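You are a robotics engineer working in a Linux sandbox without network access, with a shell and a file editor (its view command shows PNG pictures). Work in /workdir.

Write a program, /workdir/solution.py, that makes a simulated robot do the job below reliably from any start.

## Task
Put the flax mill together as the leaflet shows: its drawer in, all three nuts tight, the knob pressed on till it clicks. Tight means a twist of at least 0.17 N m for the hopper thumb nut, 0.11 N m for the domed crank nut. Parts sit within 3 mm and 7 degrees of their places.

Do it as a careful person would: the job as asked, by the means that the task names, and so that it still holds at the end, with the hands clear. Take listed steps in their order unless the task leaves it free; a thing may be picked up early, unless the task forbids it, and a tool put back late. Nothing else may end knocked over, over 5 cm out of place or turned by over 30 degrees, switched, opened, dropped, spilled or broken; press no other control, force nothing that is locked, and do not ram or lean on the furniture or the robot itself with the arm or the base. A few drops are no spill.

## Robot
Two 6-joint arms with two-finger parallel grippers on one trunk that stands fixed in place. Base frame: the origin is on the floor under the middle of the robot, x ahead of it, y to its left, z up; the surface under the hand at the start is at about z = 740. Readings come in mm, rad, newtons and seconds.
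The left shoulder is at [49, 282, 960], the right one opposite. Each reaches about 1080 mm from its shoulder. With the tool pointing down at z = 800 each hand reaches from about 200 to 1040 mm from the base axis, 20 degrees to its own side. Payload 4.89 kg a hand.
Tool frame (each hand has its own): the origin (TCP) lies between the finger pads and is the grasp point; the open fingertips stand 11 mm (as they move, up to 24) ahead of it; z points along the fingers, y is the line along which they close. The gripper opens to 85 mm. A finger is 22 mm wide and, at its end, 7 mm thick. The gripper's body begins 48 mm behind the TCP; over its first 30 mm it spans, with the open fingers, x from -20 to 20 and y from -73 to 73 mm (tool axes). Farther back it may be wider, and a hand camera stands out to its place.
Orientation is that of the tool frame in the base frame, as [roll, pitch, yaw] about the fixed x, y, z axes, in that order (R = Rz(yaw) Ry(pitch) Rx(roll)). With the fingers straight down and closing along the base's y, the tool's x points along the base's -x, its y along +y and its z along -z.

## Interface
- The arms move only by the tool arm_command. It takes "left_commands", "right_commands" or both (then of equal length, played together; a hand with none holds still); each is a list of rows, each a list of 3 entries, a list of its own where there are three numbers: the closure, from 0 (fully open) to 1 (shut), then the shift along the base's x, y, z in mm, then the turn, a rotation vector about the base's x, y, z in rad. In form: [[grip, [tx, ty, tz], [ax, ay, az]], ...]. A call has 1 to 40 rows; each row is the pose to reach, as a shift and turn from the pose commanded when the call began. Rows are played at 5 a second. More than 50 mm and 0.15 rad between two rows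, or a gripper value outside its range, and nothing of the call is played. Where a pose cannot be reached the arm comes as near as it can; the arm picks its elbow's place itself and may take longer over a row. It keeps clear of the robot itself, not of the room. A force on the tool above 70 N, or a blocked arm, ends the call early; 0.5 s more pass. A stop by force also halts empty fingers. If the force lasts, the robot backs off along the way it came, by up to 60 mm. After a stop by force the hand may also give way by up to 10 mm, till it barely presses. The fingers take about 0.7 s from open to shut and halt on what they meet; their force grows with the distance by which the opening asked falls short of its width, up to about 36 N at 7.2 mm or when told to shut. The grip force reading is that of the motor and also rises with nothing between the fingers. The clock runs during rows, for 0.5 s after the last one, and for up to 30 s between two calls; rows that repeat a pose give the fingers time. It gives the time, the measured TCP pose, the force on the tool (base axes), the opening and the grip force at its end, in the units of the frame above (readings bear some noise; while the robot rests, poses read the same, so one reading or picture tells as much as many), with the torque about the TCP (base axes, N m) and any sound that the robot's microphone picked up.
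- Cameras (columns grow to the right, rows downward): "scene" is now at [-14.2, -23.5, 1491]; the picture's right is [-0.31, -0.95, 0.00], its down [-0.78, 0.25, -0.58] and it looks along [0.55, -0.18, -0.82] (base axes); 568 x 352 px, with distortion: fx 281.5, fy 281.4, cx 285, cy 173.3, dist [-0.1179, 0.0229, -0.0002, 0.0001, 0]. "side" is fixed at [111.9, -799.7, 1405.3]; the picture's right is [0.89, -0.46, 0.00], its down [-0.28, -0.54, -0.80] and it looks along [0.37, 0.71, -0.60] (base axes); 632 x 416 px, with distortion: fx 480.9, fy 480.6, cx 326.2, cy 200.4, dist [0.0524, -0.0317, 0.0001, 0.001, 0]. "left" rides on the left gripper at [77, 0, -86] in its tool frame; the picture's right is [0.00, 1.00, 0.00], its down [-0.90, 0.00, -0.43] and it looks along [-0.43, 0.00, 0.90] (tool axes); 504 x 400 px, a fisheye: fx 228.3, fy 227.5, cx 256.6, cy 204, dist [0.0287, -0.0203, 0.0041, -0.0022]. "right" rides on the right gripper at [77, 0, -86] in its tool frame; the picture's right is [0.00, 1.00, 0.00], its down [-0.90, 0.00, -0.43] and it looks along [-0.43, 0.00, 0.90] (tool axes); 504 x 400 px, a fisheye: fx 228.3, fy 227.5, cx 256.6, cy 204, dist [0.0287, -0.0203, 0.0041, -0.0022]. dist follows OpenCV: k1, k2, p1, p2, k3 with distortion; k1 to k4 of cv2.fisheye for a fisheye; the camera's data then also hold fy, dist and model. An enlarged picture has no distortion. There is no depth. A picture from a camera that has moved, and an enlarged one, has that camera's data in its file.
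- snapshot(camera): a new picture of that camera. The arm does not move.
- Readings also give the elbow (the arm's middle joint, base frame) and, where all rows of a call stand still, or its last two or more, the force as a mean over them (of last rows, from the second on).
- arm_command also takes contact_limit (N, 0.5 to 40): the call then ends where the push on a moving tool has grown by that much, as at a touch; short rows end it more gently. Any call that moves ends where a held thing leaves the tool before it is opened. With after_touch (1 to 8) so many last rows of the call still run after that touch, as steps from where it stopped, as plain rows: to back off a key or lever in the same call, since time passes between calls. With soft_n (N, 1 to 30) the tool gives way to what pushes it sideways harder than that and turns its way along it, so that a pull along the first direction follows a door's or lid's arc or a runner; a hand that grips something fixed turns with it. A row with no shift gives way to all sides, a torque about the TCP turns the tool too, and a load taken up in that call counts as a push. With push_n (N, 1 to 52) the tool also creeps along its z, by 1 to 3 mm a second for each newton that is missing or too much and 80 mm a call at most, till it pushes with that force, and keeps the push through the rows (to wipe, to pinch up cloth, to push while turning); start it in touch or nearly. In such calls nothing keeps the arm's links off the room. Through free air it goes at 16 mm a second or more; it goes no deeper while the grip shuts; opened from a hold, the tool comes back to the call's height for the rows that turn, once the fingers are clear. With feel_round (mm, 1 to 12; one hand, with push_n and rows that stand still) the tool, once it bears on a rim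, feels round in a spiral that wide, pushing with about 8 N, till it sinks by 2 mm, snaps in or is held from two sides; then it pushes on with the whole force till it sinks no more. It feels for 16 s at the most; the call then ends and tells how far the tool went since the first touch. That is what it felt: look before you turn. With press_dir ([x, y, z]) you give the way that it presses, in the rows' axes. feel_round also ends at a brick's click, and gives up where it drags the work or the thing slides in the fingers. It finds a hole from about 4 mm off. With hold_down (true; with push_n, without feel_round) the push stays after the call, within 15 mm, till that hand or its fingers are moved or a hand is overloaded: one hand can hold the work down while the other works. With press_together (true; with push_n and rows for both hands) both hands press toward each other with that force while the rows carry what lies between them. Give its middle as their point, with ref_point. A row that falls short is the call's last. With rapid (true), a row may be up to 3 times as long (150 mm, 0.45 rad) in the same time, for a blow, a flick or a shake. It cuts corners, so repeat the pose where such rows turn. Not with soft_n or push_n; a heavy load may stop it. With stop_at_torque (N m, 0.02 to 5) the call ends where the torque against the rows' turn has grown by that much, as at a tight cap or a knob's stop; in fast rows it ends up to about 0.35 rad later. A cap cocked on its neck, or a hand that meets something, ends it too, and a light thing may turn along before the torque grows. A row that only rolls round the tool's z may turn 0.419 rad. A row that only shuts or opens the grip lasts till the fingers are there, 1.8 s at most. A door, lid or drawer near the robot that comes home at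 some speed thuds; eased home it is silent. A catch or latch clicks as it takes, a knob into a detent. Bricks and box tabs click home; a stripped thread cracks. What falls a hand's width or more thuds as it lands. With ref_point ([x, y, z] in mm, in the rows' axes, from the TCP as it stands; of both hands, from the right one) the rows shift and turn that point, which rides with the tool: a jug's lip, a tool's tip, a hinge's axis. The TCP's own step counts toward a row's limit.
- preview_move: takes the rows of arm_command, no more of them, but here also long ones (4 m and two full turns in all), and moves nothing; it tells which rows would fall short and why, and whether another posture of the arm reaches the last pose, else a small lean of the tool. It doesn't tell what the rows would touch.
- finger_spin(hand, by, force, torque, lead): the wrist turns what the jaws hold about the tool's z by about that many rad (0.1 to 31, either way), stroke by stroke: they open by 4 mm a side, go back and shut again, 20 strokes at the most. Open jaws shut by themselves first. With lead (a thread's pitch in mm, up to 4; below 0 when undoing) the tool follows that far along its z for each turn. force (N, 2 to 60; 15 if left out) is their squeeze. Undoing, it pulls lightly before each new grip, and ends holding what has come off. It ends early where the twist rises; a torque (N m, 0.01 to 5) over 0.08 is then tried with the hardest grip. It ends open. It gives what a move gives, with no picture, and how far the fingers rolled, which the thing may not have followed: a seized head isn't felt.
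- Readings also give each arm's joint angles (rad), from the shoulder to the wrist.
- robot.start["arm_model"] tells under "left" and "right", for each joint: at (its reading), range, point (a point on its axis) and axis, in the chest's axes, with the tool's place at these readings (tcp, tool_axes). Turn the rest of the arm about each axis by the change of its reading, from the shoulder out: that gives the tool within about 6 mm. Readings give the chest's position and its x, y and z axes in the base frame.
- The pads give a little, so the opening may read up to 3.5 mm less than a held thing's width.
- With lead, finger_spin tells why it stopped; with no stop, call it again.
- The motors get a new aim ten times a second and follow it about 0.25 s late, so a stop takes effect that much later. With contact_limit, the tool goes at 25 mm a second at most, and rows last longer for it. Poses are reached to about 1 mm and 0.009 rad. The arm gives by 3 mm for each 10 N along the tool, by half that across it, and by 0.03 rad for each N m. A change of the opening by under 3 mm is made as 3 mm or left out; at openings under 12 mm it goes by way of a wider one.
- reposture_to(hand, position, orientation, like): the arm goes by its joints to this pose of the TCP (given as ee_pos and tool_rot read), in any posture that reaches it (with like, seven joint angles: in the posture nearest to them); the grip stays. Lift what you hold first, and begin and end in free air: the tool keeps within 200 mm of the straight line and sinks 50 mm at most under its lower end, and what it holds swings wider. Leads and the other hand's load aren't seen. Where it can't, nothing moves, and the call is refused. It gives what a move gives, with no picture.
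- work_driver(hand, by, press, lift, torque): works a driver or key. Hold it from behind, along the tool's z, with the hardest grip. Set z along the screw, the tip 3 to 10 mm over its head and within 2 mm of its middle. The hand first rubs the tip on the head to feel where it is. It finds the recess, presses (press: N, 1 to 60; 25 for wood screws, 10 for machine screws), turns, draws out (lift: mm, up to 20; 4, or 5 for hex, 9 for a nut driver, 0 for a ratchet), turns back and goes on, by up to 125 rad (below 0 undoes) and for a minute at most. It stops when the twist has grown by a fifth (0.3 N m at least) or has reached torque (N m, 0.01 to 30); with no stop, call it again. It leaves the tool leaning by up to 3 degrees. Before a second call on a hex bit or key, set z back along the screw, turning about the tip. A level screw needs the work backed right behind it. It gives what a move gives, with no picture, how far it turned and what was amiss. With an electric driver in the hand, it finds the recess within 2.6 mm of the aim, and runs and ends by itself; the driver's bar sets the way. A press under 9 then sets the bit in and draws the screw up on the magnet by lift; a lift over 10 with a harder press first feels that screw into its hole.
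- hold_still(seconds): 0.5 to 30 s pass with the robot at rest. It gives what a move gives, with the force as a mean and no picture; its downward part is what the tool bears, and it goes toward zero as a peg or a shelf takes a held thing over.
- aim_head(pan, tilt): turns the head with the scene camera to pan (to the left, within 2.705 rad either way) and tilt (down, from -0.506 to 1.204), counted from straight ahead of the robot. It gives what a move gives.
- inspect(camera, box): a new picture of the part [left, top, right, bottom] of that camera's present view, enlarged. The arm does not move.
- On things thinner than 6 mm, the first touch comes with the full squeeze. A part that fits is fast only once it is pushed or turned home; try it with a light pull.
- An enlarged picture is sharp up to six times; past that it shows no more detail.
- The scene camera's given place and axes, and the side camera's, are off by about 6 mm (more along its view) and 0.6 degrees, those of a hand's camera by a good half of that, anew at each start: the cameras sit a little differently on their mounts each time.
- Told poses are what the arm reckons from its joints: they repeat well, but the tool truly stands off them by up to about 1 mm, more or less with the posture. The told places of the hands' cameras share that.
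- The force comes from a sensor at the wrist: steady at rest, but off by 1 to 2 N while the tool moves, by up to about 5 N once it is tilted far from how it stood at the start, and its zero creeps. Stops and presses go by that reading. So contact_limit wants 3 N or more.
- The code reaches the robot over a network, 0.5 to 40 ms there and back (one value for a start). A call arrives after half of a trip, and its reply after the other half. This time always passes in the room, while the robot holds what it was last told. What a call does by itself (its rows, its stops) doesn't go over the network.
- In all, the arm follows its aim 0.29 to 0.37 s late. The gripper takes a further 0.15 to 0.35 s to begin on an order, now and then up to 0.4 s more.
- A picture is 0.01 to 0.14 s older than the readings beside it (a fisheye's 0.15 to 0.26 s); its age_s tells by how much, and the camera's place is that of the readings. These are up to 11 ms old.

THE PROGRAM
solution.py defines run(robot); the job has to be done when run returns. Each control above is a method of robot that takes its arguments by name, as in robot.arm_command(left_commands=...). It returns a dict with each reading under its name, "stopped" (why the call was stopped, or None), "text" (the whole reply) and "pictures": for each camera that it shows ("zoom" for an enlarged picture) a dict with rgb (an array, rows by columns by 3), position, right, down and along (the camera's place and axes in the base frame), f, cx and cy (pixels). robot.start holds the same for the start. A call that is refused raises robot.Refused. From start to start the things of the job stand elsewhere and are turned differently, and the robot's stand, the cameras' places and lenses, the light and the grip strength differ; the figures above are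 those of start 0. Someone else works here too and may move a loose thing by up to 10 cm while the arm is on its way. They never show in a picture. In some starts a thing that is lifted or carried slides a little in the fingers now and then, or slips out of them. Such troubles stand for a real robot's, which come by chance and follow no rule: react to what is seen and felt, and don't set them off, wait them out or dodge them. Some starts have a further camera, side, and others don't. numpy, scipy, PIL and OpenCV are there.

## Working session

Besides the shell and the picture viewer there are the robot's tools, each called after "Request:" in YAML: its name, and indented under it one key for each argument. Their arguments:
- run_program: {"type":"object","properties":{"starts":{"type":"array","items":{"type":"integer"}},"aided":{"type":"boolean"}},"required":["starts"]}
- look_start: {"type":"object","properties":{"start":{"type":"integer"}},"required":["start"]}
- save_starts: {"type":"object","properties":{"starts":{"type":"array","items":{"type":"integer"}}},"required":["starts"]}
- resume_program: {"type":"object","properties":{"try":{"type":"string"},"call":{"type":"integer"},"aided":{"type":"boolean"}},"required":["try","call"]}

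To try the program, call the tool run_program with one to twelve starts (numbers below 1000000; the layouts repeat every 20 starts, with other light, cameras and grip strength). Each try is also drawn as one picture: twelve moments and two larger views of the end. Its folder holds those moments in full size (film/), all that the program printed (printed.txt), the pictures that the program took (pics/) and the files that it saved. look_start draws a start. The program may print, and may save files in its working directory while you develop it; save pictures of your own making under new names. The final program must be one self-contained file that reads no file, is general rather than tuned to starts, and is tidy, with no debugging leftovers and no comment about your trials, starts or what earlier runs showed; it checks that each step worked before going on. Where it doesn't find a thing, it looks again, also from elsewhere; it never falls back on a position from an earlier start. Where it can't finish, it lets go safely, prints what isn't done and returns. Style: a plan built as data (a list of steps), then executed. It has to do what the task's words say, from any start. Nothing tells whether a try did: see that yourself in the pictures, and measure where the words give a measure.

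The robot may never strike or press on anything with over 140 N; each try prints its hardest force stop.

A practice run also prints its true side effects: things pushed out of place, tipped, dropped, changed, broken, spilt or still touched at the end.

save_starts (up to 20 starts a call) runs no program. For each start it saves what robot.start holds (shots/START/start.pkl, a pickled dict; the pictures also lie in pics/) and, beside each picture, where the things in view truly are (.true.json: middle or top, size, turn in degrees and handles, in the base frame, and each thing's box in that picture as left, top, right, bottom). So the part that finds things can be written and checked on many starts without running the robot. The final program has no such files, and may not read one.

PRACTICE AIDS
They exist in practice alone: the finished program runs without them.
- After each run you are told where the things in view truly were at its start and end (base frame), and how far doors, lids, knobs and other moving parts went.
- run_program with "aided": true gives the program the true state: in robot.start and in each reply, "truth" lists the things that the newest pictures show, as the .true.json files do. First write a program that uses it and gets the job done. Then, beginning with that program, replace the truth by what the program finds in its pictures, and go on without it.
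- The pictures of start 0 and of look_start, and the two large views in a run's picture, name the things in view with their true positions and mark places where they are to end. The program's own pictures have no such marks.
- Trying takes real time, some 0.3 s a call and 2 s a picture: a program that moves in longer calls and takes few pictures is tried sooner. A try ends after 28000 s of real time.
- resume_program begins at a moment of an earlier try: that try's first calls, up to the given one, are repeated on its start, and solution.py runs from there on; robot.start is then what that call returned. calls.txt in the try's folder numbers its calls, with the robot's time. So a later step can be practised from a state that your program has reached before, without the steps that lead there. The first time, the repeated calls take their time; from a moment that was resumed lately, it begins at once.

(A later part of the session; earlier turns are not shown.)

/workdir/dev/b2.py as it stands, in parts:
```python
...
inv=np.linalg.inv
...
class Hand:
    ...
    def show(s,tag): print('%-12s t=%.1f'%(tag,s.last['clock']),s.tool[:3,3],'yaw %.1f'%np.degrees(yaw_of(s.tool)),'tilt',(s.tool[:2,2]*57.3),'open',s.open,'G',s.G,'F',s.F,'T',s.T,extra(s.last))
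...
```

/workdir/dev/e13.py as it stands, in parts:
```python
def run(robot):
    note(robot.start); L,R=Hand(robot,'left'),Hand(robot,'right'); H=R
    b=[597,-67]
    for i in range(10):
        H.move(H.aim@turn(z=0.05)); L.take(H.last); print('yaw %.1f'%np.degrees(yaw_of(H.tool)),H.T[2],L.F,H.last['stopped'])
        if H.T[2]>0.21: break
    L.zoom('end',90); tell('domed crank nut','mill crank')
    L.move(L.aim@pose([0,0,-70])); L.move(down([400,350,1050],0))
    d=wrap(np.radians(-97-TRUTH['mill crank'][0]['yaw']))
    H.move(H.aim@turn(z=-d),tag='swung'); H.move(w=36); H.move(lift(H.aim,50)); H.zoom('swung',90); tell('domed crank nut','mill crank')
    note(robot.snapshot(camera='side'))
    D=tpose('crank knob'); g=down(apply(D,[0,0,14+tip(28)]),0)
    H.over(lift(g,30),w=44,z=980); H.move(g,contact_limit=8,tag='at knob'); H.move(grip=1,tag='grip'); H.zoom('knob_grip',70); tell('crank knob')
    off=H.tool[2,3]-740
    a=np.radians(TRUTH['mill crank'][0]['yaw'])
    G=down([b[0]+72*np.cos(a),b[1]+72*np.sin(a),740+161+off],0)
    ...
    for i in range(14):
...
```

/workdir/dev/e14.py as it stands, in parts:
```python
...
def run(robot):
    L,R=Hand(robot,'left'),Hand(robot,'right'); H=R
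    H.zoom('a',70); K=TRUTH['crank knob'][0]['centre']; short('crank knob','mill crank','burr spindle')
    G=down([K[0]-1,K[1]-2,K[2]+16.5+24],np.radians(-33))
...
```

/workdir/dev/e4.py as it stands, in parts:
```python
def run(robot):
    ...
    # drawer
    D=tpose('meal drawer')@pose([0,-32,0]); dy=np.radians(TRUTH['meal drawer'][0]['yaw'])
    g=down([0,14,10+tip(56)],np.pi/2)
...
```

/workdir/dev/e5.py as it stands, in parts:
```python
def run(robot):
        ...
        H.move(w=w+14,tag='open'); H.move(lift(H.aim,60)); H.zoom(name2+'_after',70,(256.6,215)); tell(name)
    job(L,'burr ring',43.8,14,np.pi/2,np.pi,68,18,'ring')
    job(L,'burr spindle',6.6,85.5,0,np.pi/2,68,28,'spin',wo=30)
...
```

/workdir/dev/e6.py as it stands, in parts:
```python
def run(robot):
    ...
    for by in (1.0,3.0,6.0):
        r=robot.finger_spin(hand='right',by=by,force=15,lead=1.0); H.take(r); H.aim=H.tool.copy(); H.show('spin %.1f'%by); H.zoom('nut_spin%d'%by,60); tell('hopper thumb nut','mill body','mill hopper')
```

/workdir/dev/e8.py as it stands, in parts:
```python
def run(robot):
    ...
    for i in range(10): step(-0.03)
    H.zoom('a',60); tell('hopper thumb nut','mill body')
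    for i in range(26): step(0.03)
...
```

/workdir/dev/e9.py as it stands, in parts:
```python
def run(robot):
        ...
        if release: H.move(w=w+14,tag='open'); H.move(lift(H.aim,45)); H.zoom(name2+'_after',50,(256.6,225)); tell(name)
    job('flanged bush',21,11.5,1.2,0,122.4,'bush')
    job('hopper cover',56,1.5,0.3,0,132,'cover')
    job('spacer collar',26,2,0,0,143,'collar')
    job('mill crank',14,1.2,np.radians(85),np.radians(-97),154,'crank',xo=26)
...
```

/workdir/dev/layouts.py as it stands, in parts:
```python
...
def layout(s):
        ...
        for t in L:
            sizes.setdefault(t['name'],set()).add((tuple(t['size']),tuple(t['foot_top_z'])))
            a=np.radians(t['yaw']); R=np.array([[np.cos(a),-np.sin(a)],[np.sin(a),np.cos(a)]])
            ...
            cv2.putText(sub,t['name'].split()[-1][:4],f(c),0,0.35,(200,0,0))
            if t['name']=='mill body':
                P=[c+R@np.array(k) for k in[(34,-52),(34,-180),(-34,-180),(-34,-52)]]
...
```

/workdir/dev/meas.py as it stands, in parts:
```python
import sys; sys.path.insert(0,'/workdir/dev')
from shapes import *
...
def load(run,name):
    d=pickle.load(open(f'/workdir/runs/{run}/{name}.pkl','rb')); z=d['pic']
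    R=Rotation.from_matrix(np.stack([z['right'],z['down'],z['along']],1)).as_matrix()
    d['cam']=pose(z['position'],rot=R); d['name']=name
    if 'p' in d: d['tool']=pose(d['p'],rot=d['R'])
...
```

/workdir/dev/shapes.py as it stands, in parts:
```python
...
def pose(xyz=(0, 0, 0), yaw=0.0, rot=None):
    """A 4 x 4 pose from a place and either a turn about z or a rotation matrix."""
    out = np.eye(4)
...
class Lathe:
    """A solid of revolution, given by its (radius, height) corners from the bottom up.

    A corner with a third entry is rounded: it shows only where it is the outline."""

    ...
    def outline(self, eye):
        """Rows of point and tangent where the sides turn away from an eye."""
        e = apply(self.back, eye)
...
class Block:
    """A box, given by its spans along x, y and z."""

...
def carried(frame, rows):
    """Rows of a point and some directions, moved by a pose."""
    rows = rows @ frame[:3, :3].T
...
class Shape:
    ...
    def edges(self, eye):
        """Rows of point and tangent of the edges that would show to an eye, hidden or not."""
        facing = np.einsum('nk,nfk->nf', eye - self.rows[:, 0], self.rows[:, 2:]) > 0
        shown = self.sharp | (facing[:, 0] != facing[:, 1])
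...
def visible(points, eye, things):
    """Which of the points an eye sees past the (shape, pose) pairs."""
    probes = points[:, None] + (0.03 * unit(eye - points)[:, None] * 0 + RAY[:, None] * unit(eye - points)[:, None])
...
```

View /workdir/pics/top.png

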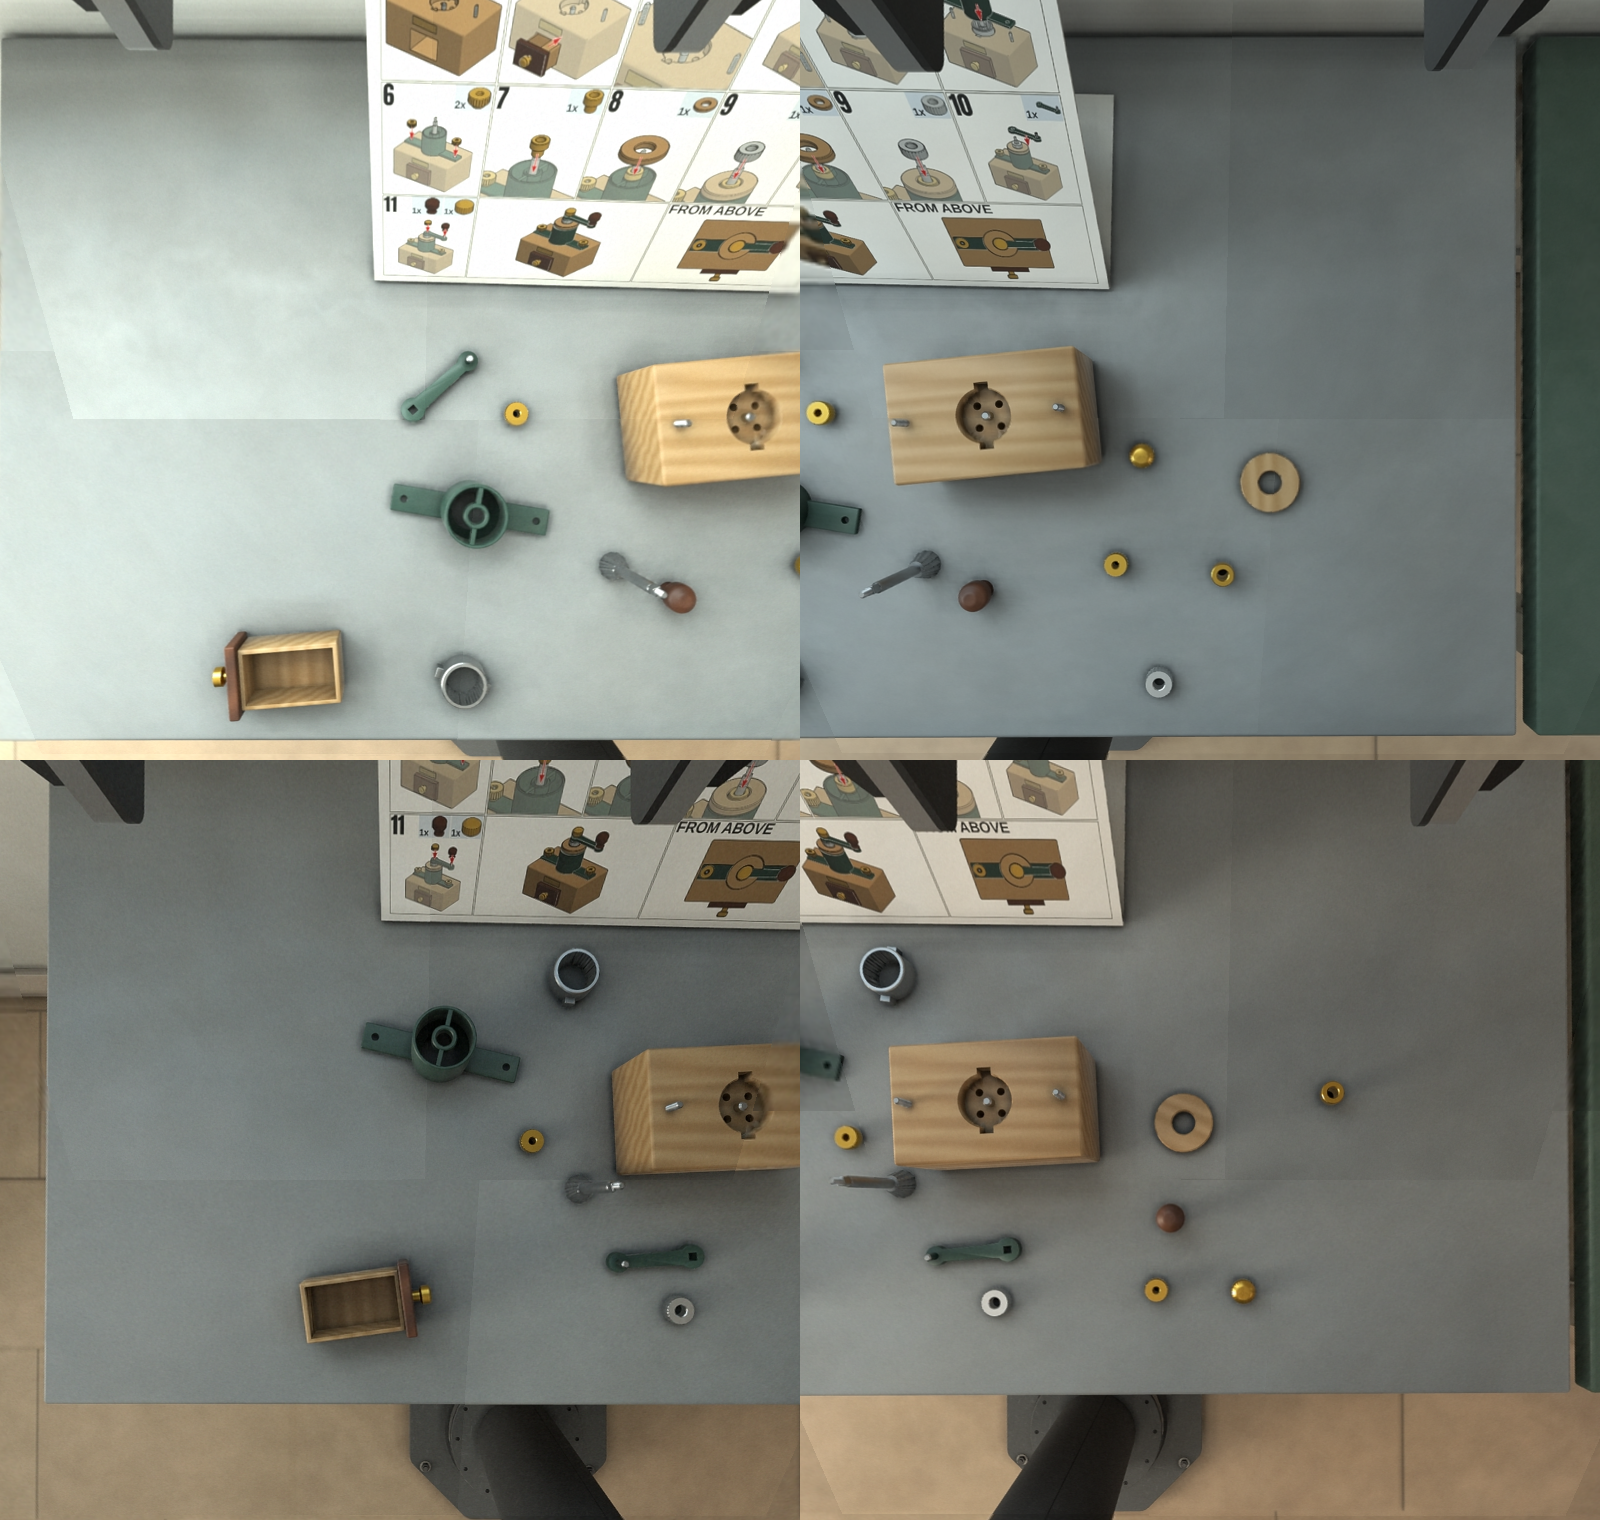

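View /workdir/pics/scenes.png

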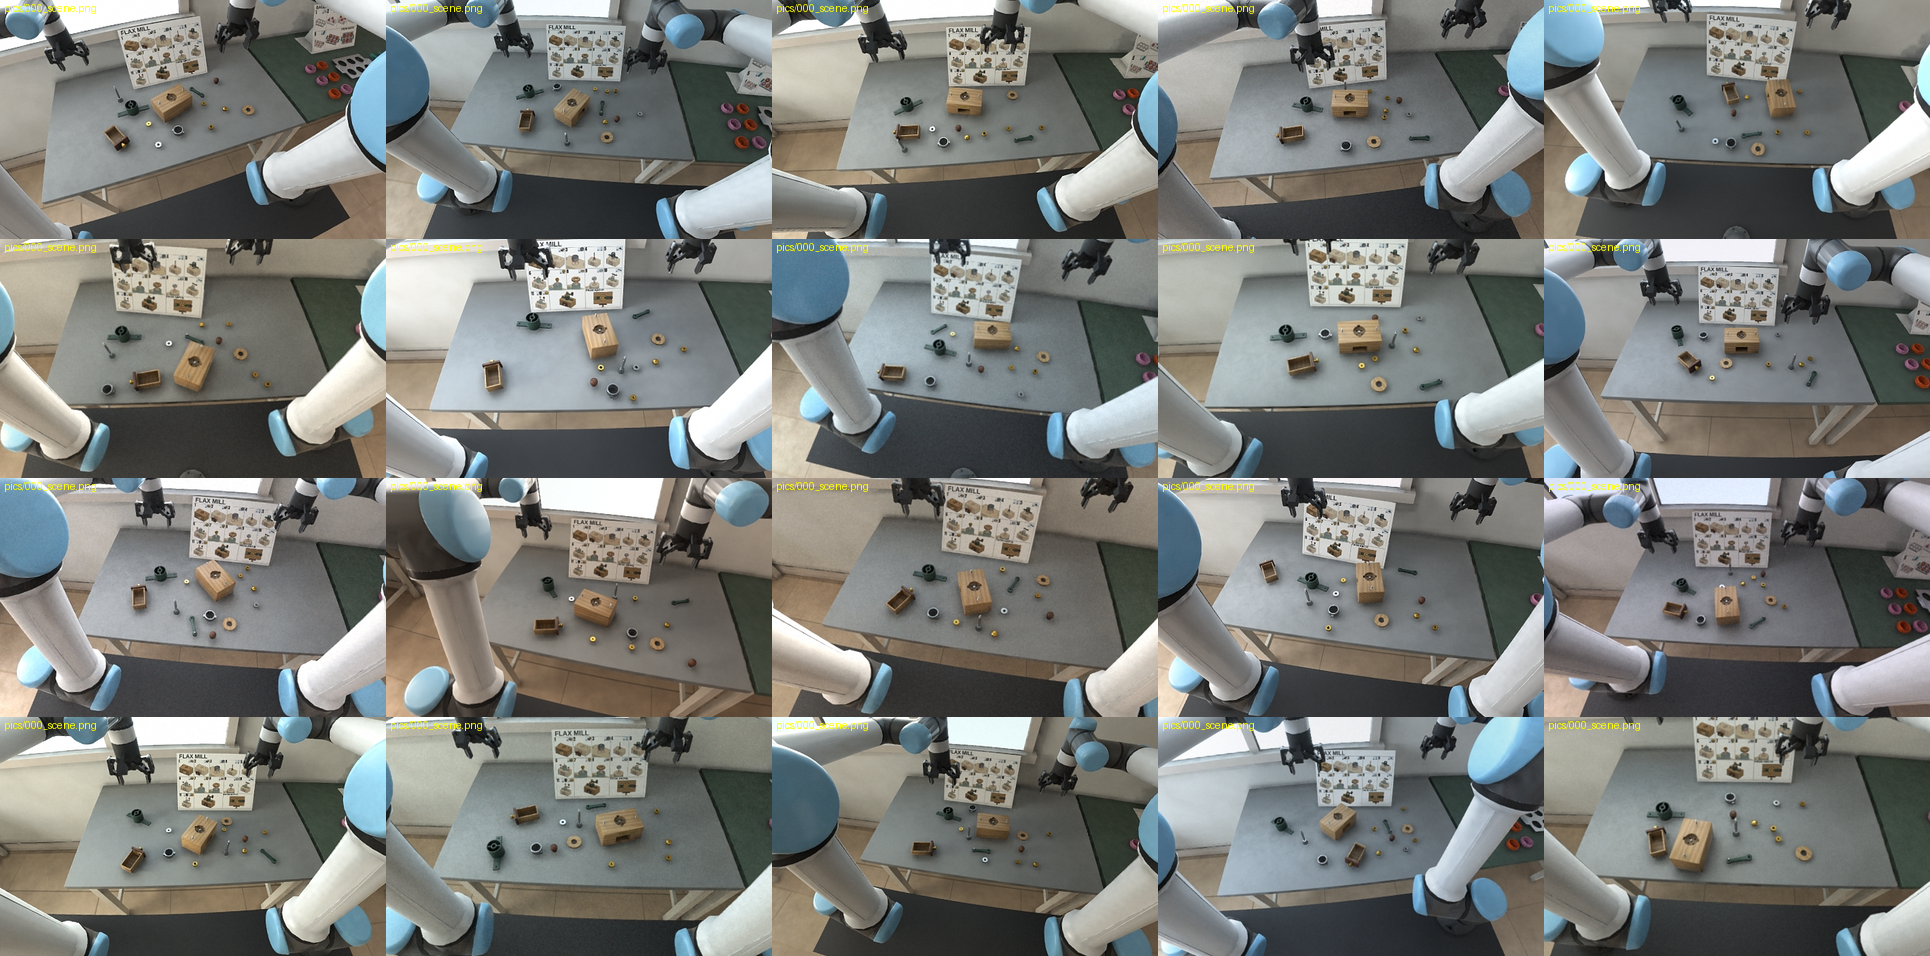

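```bash
mkdir -p /workdir/src && cd /workdir/src && cat > a_geometry.py <<'EOF'
"""Puts the flax mill together as its leaflet shows.

Every part has a model made of simple solids. The models are matched to the edges in the hand
cameras' pictures, and they also tell what a hand would touch. Lengths are in mm, angles in rad.
"""
from dataclasses import dataclass
from functools import lru_cache
from itertools import product

import cv2
import numpy as np
from numpy import pi
from numpy.linalg import inv, norm
from scipy.spatial.transform import Rotation

TABLE = 740.0


# ---------------------------------------------------------------- poses

def pose(xyz=(0, 0, 0), yaw=0.0, rot=None):
    """A 4 x 4 pose from a place and either a turn about z or a rotation matrix."""
    out = np.eye(4)
    c, s = np.cos(yaw), np.sin(yaw)
    out[:3, :3] = [[c, -s, 0], [s, c, 0], [0, 0, 1]] if rot is None else rot
    out[:3, 3] = xyz
    return out


def shift(x=0.0, y=0.0, z=0.0):
    return pose([x, y, z])


def turn(x=0.0, y=0.0, z=0.0):
    return pose(rot=Rotation.from_rotvec([x, y, z]).as_matrix())


def apply(frame, points):
    return np.asarray(points, float) @ frame[:3, :3].T + frame[:3, 3]


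def carried(frame, rows):
    """Rows of a point and some directions, moved by a pose."""
    rows = rows @ frame[:3, :3].T
    rows[:, 0] += frame[:3, 3]
    return rows


def unit(v):
    return v / (norm(v, axis=-1, keepdims=True) + 1e-12)


def wrap(angle, period=2 * pi):
    return (angle + period / 2) % period - period / 2


def yaw_of(frame):
    return np.arctan2(-frame[0, 1], frame[1, 1])


def tilt_of(frame):
    return np.arccos(np.clip(frame[2, 2], -1, 1))


def apart(a, b):
    """How far two poses lie from each other, seen from above."""
    return norm(a[:2, 3] - b[:2, 3])


DOWN = turn(y=pi)


# ---------------------------------------------------------------- solids

class Solid:
    """A piece of a shape. A hollow one is cut out of the pieces before it; the edges of a
    blunt one are rounded, so that they tell less about its place."""

    def __init__(self, colour, frame, hollow, blunt):
        self.colour, self.frame, self.back = colour, frame, inv(frame)
        self.hollow, self.trust = hollow, 0.1 if blunt else 1.0

    def outline(self, eye):
        return np.zeros((0, 2, 3))


class Lathe(Solid):
    """A solid of revolution, given by its (radius, height) corners from the bottom up.

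    A corner with a third entry is smooth: it shows only where it is the outline."""

    def __init__(self, colour, corners, frame=np.eye(4), hollow=False, blunt=False):
        super().__init__(colour, frame, hollow, blunt)
        self.r, self.z = np.array([c[:2] for c in corners], float).T
        self.sharp = [len(c) == 2 for c in corners]

    def gap(self, points):
        x, y, z = np.moveaxis(apply(self.back, points), -1, 0)
        ends = np.maximum(self.z[0] - z, z - self.z[-1])
        return np.maximum(np.hypot(x, y) - np.interp(z, self.z, self.r), ends)

    def edges(self):
        """Rows of point, tangent and the normals of the two faces there, and which are sharp."""
        dr, dz = np.diff(np.r_[0, self.r, 0]), np.diff(np.r_[self.z[0], self.z, self.z[-1]])
        rows, sharp = [], []
        for k, (r, z) in enumerate(zip(self.r, self.z)):
            a = np.linspace(0, 2 * pi, 4 * int(3.5 + r * 0.6), endpoint=False) + 0.03
            c, s, one = np.cos(a), np.sin(a), np.ones(len(a))
            faces = [np.c_[dz[j] * c, dz[j] * s, -dr[j] * one] for j in (k, k + 1)]
            rows.append(np.stack([np.c_[r * c, r * s, z * one], np.c_[-s, c, 0 * one]] + faces, 1))
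            sharp += [self.sharp[k]] * len(a)
        return np.vstack(rows), np.array(sharp)

    def outline(self, eye):
        """Rows of point and tangent where the sides turn away from an eye."""
        e = apply(self.back, eye)
        away, bearing = max(np.hypot(e[0], e[1]), 1e-6), np.arctan2(e[1], e[0])
        rows = [super().outline(eye)]
        for r0, z0, dr, dz in zip(self.r, self.z, np.diff(self.r), np.diff(self.z)):
            c = (dz * r0 - dr * (z0 - e[2])) / (max(dz, 1e-6) * away)
            if abs(c) < 1 and dz > 1.5 and not self.hollow:
                n = int(np.hypot(dr, dz) * away / norm(e) / 1.5) + 1
                t = (np.arange(n)[:, None] + 0.5) / n
                for a in (bearing + np.arccos(c), bearing - np.arccos(c)):
                    side = np.array([dr * np.cos(a), dr * np.sin(a), dz])
                    foot = np.array([r0 * np.cos(a), r0 * np.sin(a), z0])
                    rows.append(np.stack([foot + t * side, 0 * t + unit(side)], 1))
        return np.vstack(rows)


class Block(Solid):
    """A box, given by its spans along x, y and z."""

    def __init__(self, colour, x, y, z, frame=np.eye(4), hollow=False, blunt=False):
        super().__init__(colour, frame, hollow, blunt)
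        self.low, self.high = np.array([x, y, z], float).T

    def gap(self, points):
        p = apply(self.back, points)
        out = np.maximum(self.low - p, p - self.high)
        return np.maximum(np.maximum(out[..., 0], out[..., 1]), out[..., 2])

    def edges(self):
        rows, size, axis = [], self.high - self.low, np.eye(3)
        for k, a, b in product(range(3), (0, 1), (0, 1)):
            n = int(np.sqrt(size[k] * 5)) + 1
            t = np.outer((np.arange(n) + 1) / (n + 1), axis[k]) + a * axis[k - 1] + b * axis[k - 2]
            directions = axis[k], axis[k - 1] * (a - 0.5), axis[k - 2] * (b - 0.5)
            rows.append(np.stack([self.low + t * size] + [0 * t + d for d in directions], 1))
        rows = np.vstack(rows)
        return rows, np.ones(len(rows), bool)


class Shape:
    """Solids added to, or hollowed out of, each other. It looks the same after a turn by period."""

    def __init__(self, *solids, period=0.0):
        self.solids, self.period = solids, period
        edges = [s.edges() for s in solids]
        rows = np.vstack([carried(s.frame, e[0]) for s, e in zip(solids, edges)])
        sharp = np.concatenate([e[1] for e in edges])
        owner = np.repeat(np.arange(len(solids)), [len(e[1]) for e in edges])
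        u = unit(np.cross(rows[:, 1], [0.31, 0.47, 0.83]))
        a = np.arange(16)[:, None, None] * pi / 8
        filled = self.contains(rows[:, 0] + 0.15 * (np.cos(a) * u + np.sin(a) * np.cross(rows[:, 1], u))).sum(0)
        real = (filled > 0) & (filled < 16) & (~sharp | (abs(filled - 8) > 1))
        self.rows, self.sharp, self.owner = rows[real], sharp[real], owner[real]
        self.points = self.rows[:, 0]
        self.low, self.high = self.points.min(0), self.points.max(0)
        self.middle = (self.low + self.high) / 2
        self.radius = norm(self.points[:, :2], axis=1).max()

    def contains(self, points):
        inside = np.zeros(points.shape[:-1], bool)
        for s in self.solids:
            inside = inside & (s.gap(points) > 0) if s.hollow else inside | (s.gap(points) <= 0)
        return inside

    def near(self, points, margin):
        """Which points lie within a margin of the box round the shape."""
        return np.all((points > self.low - margin) & (points < self.high + margin), axis=-1)

    def gap(self, points, enough):
        """How near the points come to the shape, its hollows filled; at most enough."""
        points = points[self.near(points, enough)]
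        return min(s.gap(points).min(initial=enough) for s in self.solids if not s.hollow)

    def edges(self, eye):
        """Rows of point and tangent of what would be an edge to an eye, and each row's solid."""
        facing = np.einsum('nk,nfk->nf', eye - self.points, self.rows[:, 2:]) > 0
        shown = self.sharp | (facing[:, 0] != facing[:, 1])
        outlines = [carried(s.frame, s.outline(eye)) for s in self.solids]
        owner = np.repeat(np.arange(len(outlines)), [len(o) for o in outlines])
        return np.vstack([self.rows[shown, :2]] + outlines), np.r_[self.owner[shown], owner]


RAY = np.r_[0.9, 1.6, 2.5:12:1.5, 12:40:2.5, 40:260:4]


def visible(points, eye, bodies):
    """Which of the points an eye sees past the (shape, pose) pairs."""
    seen = np.ones(len(points), bool)
    for shape, frame in bodies:
        back = inv(frame)
        local = apply(back, points[seen])
        probes = local[:, None] + RAY[:, None] * unit(apply(back, eye) - local)[:, None]
        hit = shape.near(probes, 1.0)
        if hit.any():
            hit[hit] = shape.contains(probes[hit])
            seen[seen] = ~hit.any(1)
    return seen


def clearance(movers, bodies, enough=15.0):
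    """The least gap between two lists of (shape, pose) pairs; at most enough."""
    least = enough
    for (a, frame_a), (b, frame_b) in product(movers, bodies):
        size = (norm(a.high - a.low) + norm(b.high - b.low)) / 2
        if norm(apply(frame_a, a.middle) - apply(frame_b, b.middle)) < size + least:
            least = b.gap(apply(inv(frame_b) @ frame_a, a.points), least)
            least = a.gap(apply(inv(frame_a) @ frame_b, b.points), least)
    return least
EOF
cat > b_parts.py <<'EOF'


# ---------------------------------------------------------------- the things on the table

def bore(colour, radius, chamfer, top, bottom=-1):
    corners = [(radius, bottom, 0), (radius, top - chamfer), (radius + chamfer, top), (radius + chamfer, top + 1, 0)]
    return Lathe(colour, corners, hollow=True)


def stud(x):
    return Lathe('steel', [(2.9, 79, 0), (2.9, 98, 0), (2, 99)], shift(x))


STUDS = (-66, 66)
CRANK_ARM = 72.0
SLOT = Block('wood', (-29.2, 29.2), (-52, 42), (12, 50), hollow=True)
BOX = Block('wood', (-82, 82), (-52, 52), (0, 80), blunt=True)
BODY = (BOX,
        Lathe('wood', [(22.6, 68, 0), (22.6, 78.9, 0), (23.7, 80), (23.7, 81, 0)], hollow=True),
        Block('wood', (-6.05, 6.05), (-28.3, 28.3), (68, 80), hollow=True),
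        *[Lathe('wood', [(3.33, 60, 0), (3.33, 68)], shift(x, y), True) for x, y in product((-9.45, 9.45), repeat=2)],
        Lathe('steel', [(4, 67, 0), (4, 75.6, 0), (2.63, 77)]),
        *map(stud, STUDS))
LEAN = 0.349

SHAPES = {
    'leaflet': Shape(
        Block('paper', (0, 3), (-210, 210), (0, 282), turn(y=LEAN)),
        Block('paper', (-3, 0), (-210, 210), (0, 282), shift(193) @ turn(y=-LEAN)), period=2 * pi),
    'body': Shape(*BODY, period=pi),
    'drawer': Shape(
        Block('wood', (-28, 28), (0, 92), (0.3, 36)),
        Block('wood', (-23.9, 23.9), (4.4, 87), (4, 36), hollow=True),
        Block('brown', (-33.7, 33.7), (-9, 0), (0.3, 42.5), blunt=True),
        Lathe('brass', [(4.5, 8, 0), (4.5, 18, 0), (8.8, 18.01), (8.8, 25.6), (6, 28, 0)],
              shift(z=21) @ turn(x=pi / 2)), period=2 * pi),
    'hopper': Shape(
        Lathe('green', [(29, 0.3, 0), (29, 51, 0), (28, 52, 0)]),
        Block('green', (-78, 78), (-12.8, 12.8), (0.3, 5.1)),
        Lathe('green', [(26.5, -1, 0), (26.5, 52), (26.5, 53, 0)], hollow=True),
        Block('green', (-2, 2), (-27, 27), (44, 50.8)),
        Lathe('green', [(11.5, 40, 0), (11.5, 51.3), (10.8, 52, 0)]),
        bore('green', 7.4, 0.8, 52, 20),
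        *[Lathe('green', [(3.75, -1, 0), (3.75, 5.1)], shift(x), True) for x in STUDS], period=pi),
    'cover': Shape(Lathe('wood', [(29, 0.5, 0), (29, 7.8), (27.8, 9)]), bore('wood', 11.6, 1.25, 9)),
    'crank': Shape(
        Lathe('green', [(11.5, 0.3, 0), (11.5, 8.5, 0)]),
        Lathe('green', [(9.7, 0.3, 0), (9.7, 8.5, 0)], shift(CRANK_ARM)),
        Block('green', (0, CRANK_ARM), (-7.3, 0), (0.3, 8.5), turn(z=0.02)),
        Block('green', (0, CRANK_ARM), (0, 7.3), (0.3, 8.5), turn(z=-0.02)),
        Block('green', (-3.83, 3.83), (-3.83, 3.83), (0, 8.5), hollow=True),
        Lathe('steel', [(3.45, 7.5, 0), (3.45, 24, 0), (2.4, 25)], shift(CRANK_ARM)), period=2 * pi),
    'ring': Shape(
        Lathe('steel', [(21.9, 0.5, 0), (21.9, 21, 0), (20.9, 22)]),
        Block('steel', (-4.5, 4.5), (-27.3, 27.3), (0.5, 11.2)),
        Lathe('steel', [(15, -0.01, 0), (18.3, 22), (18.3, 23, 0)], hollow=True), period=pi),
    'spindle': Shape(
        Lathe('steel', [(13.9, 0.3, 0), (13.9, 2, 0), (7.75, 22, 0), (5, 22.01, 0), (5, 84)]),
        Block('steel', (-3.3, 3.3), (-3.3, 3.3), (81, 93)),
        Lathe('steel', [(3, 92, 0), (3, 103, 0), (2.05, 104)]), period=pi / 2),
    'knob': Shape(Lathe('brown', [(9.9, 1.7, 0), (9.9, 3.8, 0), (7.7, 7.9, 0), (10.5, 13, 0), (13.8, 17.2, 0),
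                                  (13.8, 26, 0), (11.1, 30.7, 0), (5.5, 32.6, 0)])),
    'collar': Shape(Lathe('steel', [(12.9, 0.8, 0), (12.9, 10, 0), (12.7, 11)]), bore('steel', 5.42, 0.84, 11)),
    'thumb nut': Shape(
        Lathe('brass', [(7, 0.5, 0), (7, 5, 0), (11, 5.01, 0), (11, 13, 0), (10.65, 14)]),
        bore('brass', 3.3, 0.8, 14)),
    'bush': Shape(
        Lathe('brass', [(6.75, 0.5, 0), (6.75, 9.6, 0), (10.9, 9.61, 0), (10.9, 20.24), (10.14, 21)]),
        bore('brass', 5.32, 0.8, 21)),
    'domed nut': Shape(Lathe('brass', [(8, 0.3, 0), (8, 1.8, 0), (11.6, 2.1, 0), (11.6, 12.6, 0), (8, 16.5, 0),
                                       (3, 18, 0)])),
}
FRONT = Shape(BOX, SLOT)


def fingertip(opening):
    """How far the fingertips stand ahead of the TCP."""
    return np.sqrt(57.15 ** 2 - (opening / 2 - 5.5) ** 2) - 32.75


@lru_cache(None)
def gripper(opening):
    """The hand with its camera, in the tool frame, at an opening in whole mm."""
    y, z = opening / 2, fingertip(opening)
    pieces = [Block('', (-20, 20), (-45, 45), (-100, -48)),
              Block('', (-54, 66), (-38, 38), (-170, -100)),
              Block('', (66, 101), (-22, 22), (-115, -80)),
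              Lathe('', [(60, -330), (60, -170)])]
    for side in (turn(), turn(z=pi)):
        pieces += [Block('', (-11, 11), (y, y + 7.5), (z - 14, z), side),
                   Block('', (-12, 12), (y, y + 15), (z - 38, z - 14), side),
                   Block('', (-19, 19), (y + 2, y + 33), (z - 62, z - 36), side),
                   Block('', (-20, 20), (20, max(67, y + 33)), (-85, z - 62), side)]
    return Shape(*pieces)
EOF
cat > c_vision.py <<'EOF'


# ---------------------------------------------------------------- seeing

# A colour is a region of (log red/green, log green/blue), counted from the table's: a line
# between two ends, and how far from that line it may stray.
COLOURS = {
    'wood': ((0.16, 0.25), (0.33, 0.55), 0.09),
    'brass': ((0.15, 0.7), (0.4, 1.6), 0.16),
    'brown': ((0.3, 0.12), (0.6, 0.35), 0.09),
    'green': ((-0.18, 0.04), (-0.5, 0.15), 0.07),
    'steel': ((-0.03, -0.05), (0.03, 0.05), 0.08),
    'paper': ((0.0, 0.0), (0.08, 0.15), 0.1),
}
DIRECTIONS = 12


def chroma(colours):
    return -np.diff(colours, axis=-1)


def likeness(hues, colour):
    """From 0 to 1, how like a named colour the hues are."""
    a, b, stray = map(np.float32, COLOURS[colour])
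    along = np.clip((hues - a) @ (b - a) / ((b - a) @ (b - a)), 0, 1)
    return np.exp(-0.5 * ((hues - a - along[..., None] * (b - a)) ** 2).sum(-1) / stray ** 2)


class Camera:
    """What is learnt of a hand's camera: how it truly sits on its mount, and its colour cast."""

    def __init__(self):
        self.mount, self.cast = np.eye(4), np.zeros(2, np.float32)


class View:
    """Enlarged pictures that a hand's camera took from one place, with what stood in its way."""

    def __init__(self, camera, pictures, hiders):
        first = pictures[0]
        axes = Rotation.from_matrix(np.stack([first['right'], first['down'], first['along']], 1))
        self.camera, self.pictures, self.hiders = camera, pictures, hiders
        self.told = pose(first['position'], rot=axes.as_matrix())
        self.blurred = {}

    @property
    def frame(self):
        return self.told @ self.camera.mount

    @property
    def eye(self):
        return self.frame[:3, 3]

    def grain(self, point):
        """The size of a pixel at a point."""
        return max(apply(inv(self.frame), point)[2], 1.0) / np.median([p['f'] for p in self.pictures])

    def colours(self, points, step):
        """The log colours at a 2-D array of points about step apart, and which are in the pictures."""
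        local = apply(inv(self.frame), points).astype(np.float32)
        rays = local[..., :2] / np.maximum(local[..., 2:], 1.0)
        total, weights = np.zeros(points.shape, np.float32), np.full(points.shape[:2], 1e-6, np.float32)
        for k, picture in enumerate(self.pictures):
            size = np.float32(picture['rgb'].shape[1::-1])
            pixels = rays * np.float32(picture['f']) + np.float32([picture['cx'], picture['cy']])
            weight = np.clip(np.minimum(pixels, size - 1 - pixels).min(-1), 0, None) ** 2
            if weight.any():
                blur = max(1.0, round(step * picture['f'] / max(np.median(local[..., 2]), 1.0)) / 2)
                if (k, blur) not in self.blurred:
                    logs = np.log(picture['rgb'].astype(np.float32) + 12)
                    self.blurred[k, blur] = cv2.GaussianBlur(logs, (0, 0), blur)
                seen = cv2.remap(self.blurred[k, blur], pixels, None, cv2.INTER_CUBIC, borderMode=cv2.BORDER_REPLICATE)
                total += seen * weight[..., None]
                weights += weight
        return total / weights[..., None], weights > 0.01

    def flattened(self, points, height):
        """Where points seem to lie on a level plane."""
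        eye = self.eye
        return eye[:2] + (points[..., :2] - eye[:2]) * (eye[2] - height) / np.maximum(eye[2] - points[..., 2:], 20)

    def edges(self, shape, frame, others):
        """The points, tangents and solids of a shape's edges that nothing hides."""
        rows, owner = shape.edges(apply(inv(frame), self.eye))
        rows = carried(frame, rows)
        seen = visible(rows[:, 0], self.eye, [(shape, frame), *others, *self.hiders])
        return rows[seen, 0], rows[seen, 1], owner[seen]


class Chart:
    """A view drawn on a level plane, as from straight above: rows run along x, columns along y."""

    def __init__(self, view, low, high, height, step):
        self.view, self.low, self.height, self.step = view, np.array(low, float), height, step
        x, y = np.meshgrid(*[np.arange(a, b + step, step) for a, b in zip(low, high)], indexing='ij')
        self.places = np.stack([x, y, 0 * x + height], -1)
        colours, covered = view.colours(self.places, step)
        self.known = cv2.erode(covered.astype(np.uint8), np.ones((7, 7))) > 0
        self.hues = chroma(colours) - view.camera.cast
        colours = cv2.GaussianBlur(colours, (0, 0), 0.7)
        dx, dy = cv2.Sobel(colours, -1, 0, 1) / 8, cv2.Sobel(colours, -1, 1, 0) / 8
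        self.xx, self.xy, self.yy = [(a * b).sum(2) * self.known for a, b in ((dx, dx), (dx, dy), (dy, dy))]
        self.slope = np.sqrt(self.xx + self.yy)

    def cells(self, points):
        return np.round((self.view.flattened(points, self.height) - self.low) / self.step).astype(np.int32)

    def covered_by(self, bodies):
        """The cells in which (shape, pose) pairs show."""
        mask = np.zeros(self.known.shape, np.uint8)
        for shape, frame in bodies:
            for k in set(shape.owner):
                corners = self.cells(apply(frame, shape.points[shape.owner == k]))[:, ::-1]
                cv2.fillConvexPoly(mask, cv2.convexHull(corners), 1)
        return mask > 0

    def evidence(self, colours):
        """For each colour and direction, how clearly each cell shows such an edge of that colour."""
        a = np.arange(DIRECTIONS, dtype=np.float32)[:, None, None] * np.float32(pi / DIRECTIONS)
        across = np.sqrt(abs(self.xx * np.cos(a) ** 2 + self.xy * np.sin(2 * a) + self.yy * np.sin(a) ** 2))
        sharp = np.maximum(across - np.roll(across, DIRECTIONS // 2, 0), 0)
        sharp /= cv2.dilate(self.slope, np.ones((5, 5))) + 0.025
        span = np.ones((2 * max(2, int(1.2 / self.step)) + 1,) * 2)
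        return np.stack([sharp * (0.15 + 0.85 * cv2.dilate(likeness(self.hues, c), span)) for c in colours])


def scan(views, shape, frames, reach, step, others=(), taken=()):
    """The best score, from 0 to 1, and pose among the frames shifted level by up to reach.

    The others may hide the shape; what the taken ones cover in a picture is no evidence."""
    n = int(np.ceil(reach / step))
    shifts = np.arange(-n, n + 1) * step
    colours = sorted({s.colour for s in shape.solids})
    colour_of = np.array([colours.index(s.colour) for s in shape.solids])
    totals = np.zeros((len(frames), len(shifts), len(shifts)), np.float32)
    counts = np.zeros_like(totals)
    height = apply(frames[0], shape.middle)[2]
    most = 0
    for view in views:
        edges = [view.edges(shape, frame, others) for frame in frames]
        points = np.vstack([e[0] for e in edges])
        if not len(points):
            continue
        corners = np.array([[-1, -1, 0], [1, 1, 0]])[:, None] * (n + 6) * step
        flat = view.flattened(points + corners, height)
        chart = Chart(view, flat[0].min(0), flat[1].max(0), height, step)
        usable = chart.known & ~chart.covered_by(taken)
        if not usable.any():
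            continue
        evidence = chart.evidence(colours) * usable
        most = max(most, len(points) / len(frames))
        for total, count, (points, tangents, owner) in zip(totals, counts, edges):
            run = view.flattened(points + 0.1 * tangents, height) - view.flattened(points, height)
            way = np.round(np.arctan2(run[:, 0], -run[:, 1]) * DIRECTIONS / pi).astype(int) % DIRECTIONS
            cells = chart.cells(points[:, None] + np.outer(shifts, [1, 1, 0]))
            rows, columns = cells[:, :, None, 0], cells[:, None, :, 1]
            total += evidence[colour_of[owner, None, None], way[:, None, None], rows, columns].sum(0)
            count += usable[rows, columns].sum(0)
    scores = totals / (np.maximum(counts, 0.6 * most) + 0.1 * most + 3)
    k, i, j = np.unravel_index(scores.argmax(), scores.shape)
    return float(scores[k, i, j]), shift(shifts[i], shifts[j]) @ frames[k]


def nearest_edges(view, points, normals, reach, step):
    """How far along its normal each point lies from an edge in the picture, and how sure that is."""
    t = np.arange(-np.ceil(reach / step) - 1.5, np.ceil(reach / step) + 1.6, 0.5) * step
    colours, covered = view.colours(points[:, None] + t[:, None] * normals[:, None], step)
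    slope, t = norm(colours[:, 2:] - colours[:, :-2], axis=2), t[2:-2]
    before, here, after = slope[:, :-2], slope[:, 1:-1], slope[:, 2:]
    merit = (here > before) * (here >= after) * here / (here + 0.04) * np.exp(-1.4 * (t / reach) ** 2)
    best = np.arange(len(points)), merit.argmax(1)
    a, b, c = before[best], here[best], after[best]
    offset = t[best[1]] + step * np.clip(0.25 * (a - c) / np.minimum(a - 2 * b + c, -1e-9), -0.5, 0.5)
    return offset, (merit[best] > 0) * covered.all(1) * np.clip((b - 0.008) / (b + 0.04), 0, 1)


def nudge(amounts):
    return shift(*amounts[:3]) @ turn(*amounts[3:])


def refine(views, shape, frame, play, reaches, others=(), mount_play=np.zeros(6)):
    """The pose near a frame at which a shape's edges lie best on those in the pictures.

    The plays tell how far the shape, and the camera on its mount, may shift along and turn
    about their own axes. The camera is corrected in place."""
    stiffness = np.diag(1 / (np.r_[play, mount_play] + 1e-6) ** 2)
    trust = np.array([s.trust for s in shape.solids])
    moved = np.zeros(12)
    for reach in reaches:
        rows = []
        for view in views:
            points, tangents, owner = view.edges(shape, frame, others)
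            if len(points):
                grain = view.grain(points.mean(0))
                normals = unit(np.cross(tangents, points - view.eye))
                offset, sure = nearest_edges(view, points, normals, max(reach, 2 * grain), grain)
                effects = []
                for origin, sign in ((frame, 1), (view.frame, -1)):
                    n = sign * normals @ origin[:3, :3]
                    effects += [n, np.cross(apply(inv(origin), points), n)]
                spread = np.full(len(points), max(0.35 * reach, 0.8 * grain))
                rows.append(np.column_stack(effects + [offset, sure * trust[owner], spread]))
        if not rows:
            break
        effect, (offset, sure, spread) = np.vstack(rows)[:, :12], np.vstack(rows)[:, 12:].T
        change = np.zeros(12)
        for _ in range(6):
            weighted = effect.T * sure / (1 + ((offset - effect @ change) / spread) ** 2) ** 2 / (3 * spread) ** 2
            change = np.linalg.solve(weighted @ effect + stiffness, weighted @ offset - stiffness @ moved)
        moved += change
        frame = frame @ nudge(change[:6])
        if np.any(mount_play):
            views[0].camera.mount = views[0].camera.mount @ nudge(change[6:])
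    return frame


def match(views, shape, frame, reach, swing, others=(), taken=(), finest=None):
    """The score and pose of a shape within a level reach and a swing about the upright of a frame."""
    grain = finest or max(0.25, 1.2 * min(v.grain(frame[:3, 3]) for v in views))
    step = max(grain, shape.radius / 35, reach / 45)
    swing = min(swing, shape.period / 2)
    while True:
        angle = min(1.6 * step / shape.radius, 0.15)
        n = int(swing / angle + 0.5)
        centre = shift(*frame[:3, 3])
        frames = [centre @ turn(z=a * angle) @ inv(centre) @ frame for a in range(-n, n + 1)]
        score, frame = scan(views, shape, frames, reach, step, others, taken)
        if step <= grain and reach <= 4 * step:
            return score, frame
        reach, swing, step = 1.5 * step, min(swing, 1.2 * angle), max(step / 2.5, grain)
EOF
cat > /workdir/dev/off.py <<'EOF'
import sys,glob,pickle,time,json
sys.path.insert(0,'/workdir/dev')
src=''.join(open(f).read() for f in sorted(glob.glob('/workdir/src/[a-z]_*.py')))
open('/workdir/dev/prog.py','w').write(src)
from prog import *
import prog
from layouts import layout
np.set_printoptions(precision=2,suppress=True,linewidth=170)
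NAME={'mill body':'body','meal drawer':'drawer','burr ring':'ring','burr spindle':'spindle','mill hopper':'hopper','flanged bush':'bush','hopper cover':'cover','spacer collar':'collar','mill crank':'crank','hopper thumb nut':'thumb nut','domed crank nut':'domed nut','crank knob':'knob','leaflet':'leaflet'}
OFF={'crank':shift(-35.3),'drawer':shift(y=-32),'leaflet':turn(z=pi/2)@shift(-96.5)}
def tframe(t):
    k=NAME[t['name']]
    return k,pose(t['centre'][:2]+[t['foot_top_z'][0]],np.radians(t['yaw']))@OFF.get(k,np.eye(4))
def truth(s): return [tframe(t) for t in layout(s%20) if t['name'] in NAME]
def pview(cam,*files):
    ds=[pickle.load(open('/workdir/runs/'+f+'.pkl','rb')) for f in files]; d=ds[0]
    v=View(cam,[d['pic'] for d in ds],[(gripper(round(d['open'])),pose(d['p'],rot=d['R']))]); v.d=d
    return v
def overlay(v,bodies,S=1.0,k=0,others=None):
    p=v.pictures[k]
    im=cv2.resize((255*(p['rgb'][...,::-1]/255.)**0.8).astype(np.uint8),None,fx=S,fy=S,interpolation=cv2.INTER_CUBIC)
    for sh,F in bodies:
        P,_,_=v.edges(sh,F,[b for b in (bodies if others is None else others) if b[1] is not F]); q=apply(inv(v.frame),P)
        for u in q[:,:2]/q[:,2:]*p['f']+[p['cx'],p['cy']]:
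            if abs(u).max()<3000: cv2.circle(im,tuple(int(k) for k in np.round(((u+0.5)*S-0.5)*16)),14,(0,0,255),-1,cv2.LINE_AA,4)
    return im
def sheet(ims,out,cols):
    h=max(i.shape[0] for i in ims); w=max(i.shape[1] for i in ims)
    ims=[np.pad(i,((0,h-i.shape[0]),(0,w-i.shape[1]),(0,0))) for i in ims]
    while len(ims)%cols: ims.append(ims[0]*0)
    cv2.imwrite(out,np.vstack([np.hstack(ims[i:i+cols]) for i in range(0,len(ims),cols)]))
EOF
cat > /workdir/dev/t2.py <<'EOF'
from off import *
pts={'body':[(50,20,80),(-40,-30,80),(0,40,80),(-60,30,80)],'cover':[(20,0,9),(0,20,9),(-20,0,9)],'drawer':[(26,40,36),(0,45,4),(0,90,36)],'drawerP':[(0,-4.5,42),(20,-4.5,42)],
'knob':[(0,0,32),(7,0,31),(-7,0,31),(0,7,31)],'hopper':[(45,0,5),(-45,0,5)],'crank':[(30,0,8.5),(45,0,8.5)],'thumb nut':[(7,0,14),(-7,0,14),(0,7,14)],'bush':[(8,0,21),(-8,0,21),(0,8,21)],'domed nut':[(7,0,16),(-7,0,16),(0,7,16),(0,0,18)],
'ring':[(19.5,0,22),(0,19.5,22),(0,16,10)],'collar':[(9,0,11),(0,9,11)],'spindle':[(0,0,50),(10,0,10)],'leaflet':[(3,0,6),(20,-140,60),(20,140,60)]}
import collections
R=collections.defaultdict(list)
for s in (0,7,10,13,17,19):
  for h in ('left','right'):
    cam=Camera(); v=pview(cam,*[f'017_start{s}/{h}_tile{i}' for i in range(4)])
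    e=v.eye; ch=Chart(v,(330,e[1]-200),(650,e[1]+200),740,4); cam.cast=np.median(ch.hues[ch.known],0)
    print(s,h,'cast',cam.cast,'spread',np.percentile(ch.hues[ch.known]-cam.cast,[15,85],axis=0).T.ravel(),'slope',np.percentile(ch.slope[ch.known],[30,50,70])*100)
    for k,F in truth(s):
        if abs(F[1,3]-e[1])>280: continue
        sc,G=match([v],SHAPES[k],F,12,0.05,finest=0.8 if k!='leaflet' else 3)
        R['score '+k].append(sc)
        for kk in (k,k+'P'):
            if kk in pts:
                c,ok=v.colours(apply(G,pts[kk])[None],1.0); R[kk]+=list((chroma(c)-cam.cast)[ok])
for k,x in sorted(R.items()):
    x=np.array(x); print(k,len(x),np.percentile(x,[0,10,50,90,100],axis=0).T.ravel() if x.ndim>1 else np.sort(x))
EOF
cd /workdir/dev && time python3 t2.py
```

```text
0 left cast [-0.11 -0.05] spread [-0.    0.01 -0.    0.01] slope [0.47 0.74 1.54]
0 right cast [-0.06  0.02] spread [-0.01  0.17 -0.    0.2 ] slope [0.76 1.61 5.1 ]
7 left cast [-0.05  0.03] spread [-0.01  0.   -0.    0.01] slope [0.49 0.8  1.83]
7 right cast [-0.07  0.  ] spread [-0.01  0.04 -0.01  0.03] slope [0.71 1.2  3.7 ]
10 left cast [-0.06 -0.05] spread [-0.01  0.01 -0.    0.01] slope [0.62 1.08 3.74]
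10 right cast [-0.04 -0.03] spread [-0.01  0.02 -0.01  0.02] slope [0.78 1.23 3.14]
13 left cast [-0.05  0.  ] spread [-0.01  0.01 -0.    0.01] slope [0.72 1.38 3.8 ]
13 right cast [-0.01  0.02] spread [-0.01  0.01 -0.01  0.01] slope [0.7  1.06 1.76]
17 left cast [-0.05  0.02] spread [-0.01  0.01 -0.01  0.01] slope [0.64 1.07 3.07]
17 right cast [-0.01  0.04] spread [-0.01  0.04 -0.01  0.05] slope [0.78 1.43 3.87]
19 left cast [-0.04  0.04] spread [-0.02  0.19 -0.01  0.23] slope [0.97 2.21 6.27]
19 right cast [-0.04  0.02] spread [-0.01  0.01 -0.01  0.01] slope [0.58 0.83 1.17]
body 28 [0.15 0.18 0.2  0.23 0.25 0.18 0.22 0.27 0.34 0.36]
bush 18 [0.16 0.16 0.22 0.28 0.28 0.48 0.62 0.71 0.8  0.83]
collar 16 [-0.04 -0.01  0.02  0.04  0.06 -0.05 -0.03  0.01  0.03  0.04]
cover 18 [0.18 0.19 0.2  0.2  0.2  0.25 0.26 0.29 0.3  0.32]
crank 16 [-0.26 -0.25 -0.2  -0.17 -0.15  0.04  0.05  0.08  0.1   0.11]
domed nut 24 [0.13 0.15 0.23 0.28 0.29 0.49 0.61 0.76 0.84 0.87]
drawer 18 [0.15 0.16 0.19 0.24 0.25 0.19 0.22 0.25 0.29 0.3 ]
drawerP 12 [0.22 0.25 0.32 0.35 0.35 0.08 0.11 0.17 0.19 0.19]
hopper 12 [-0.19 -0.19 -0.17 -0.15 -0.14  0.02  0.04  0.05  0.07  0.09]
knob 32 [0.18 0.23 0.32 0.37 0.37 0.04 0.08 0.15 0.21 0.21]
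leaflet 16 [-0.18 -0.13  0.04  0.05  0.06 -0.03  0.01  0.04  0.12  0.13]
ring 21 [-0.04 -0.02  0.01  0.03  0.04 -0.05 -0.03  0.    0.01  0.02]
score body 7 [0.36 0.39 0.43 0.44 0.44 0.44 0.46]
score bush 6 [0.34 0.42 0.46 0.47 0.51 0.57]
score collar 8 [0.48 0.5  0.53 0.55 0.58 0.59 0.61 0.65]
score cover 6 [0.52 0.52 0.54 0.54 0.55 0.58]
score crank 8 [0.29 0.3  0.36 0.38 0.39 0.41 0.41 0.45]
score domed nut 6 [0.32 0.34 0.34 0.39 0.42 0.5 ]
score drawer 6 [0.33 0.34 0.37 0.39 0.39 0.41]
score hopper 6 [0.46 0.46 0.47 0.47 0.47 0.48]
score knob 8 [0.41 0.45 0.46 0.48 0.48 0.51 0.53 0.55]
score leaflet 6 [0.22 0.24 0.24 0.26 0.27 0.29]
score ring 7 [0.35 0.36 0.39 0.39 0.41 0.42 0.48]
score spindle 8 [0.29 0.3  0.36 0.36 0.39 0.41 0.42 0.42]
score thumb nut 13 [0.45 0.45 0.49 0.49 0.51 0.51 0.52 0.53 0.53 0.53 0.56 0.59 0.59]
spindle 16 [-0.02 -0.02  0.01  0.02  0.02 -0.02 -0.01 -0.    0.01  0.01]
thumb nut 39 [0.17 0.21 0.24 0.26 0.27 0.7  0.72 0.79 0.8  0.82]
real	0m4.737s
user	0m4.662s
sys	0m0.128s
```

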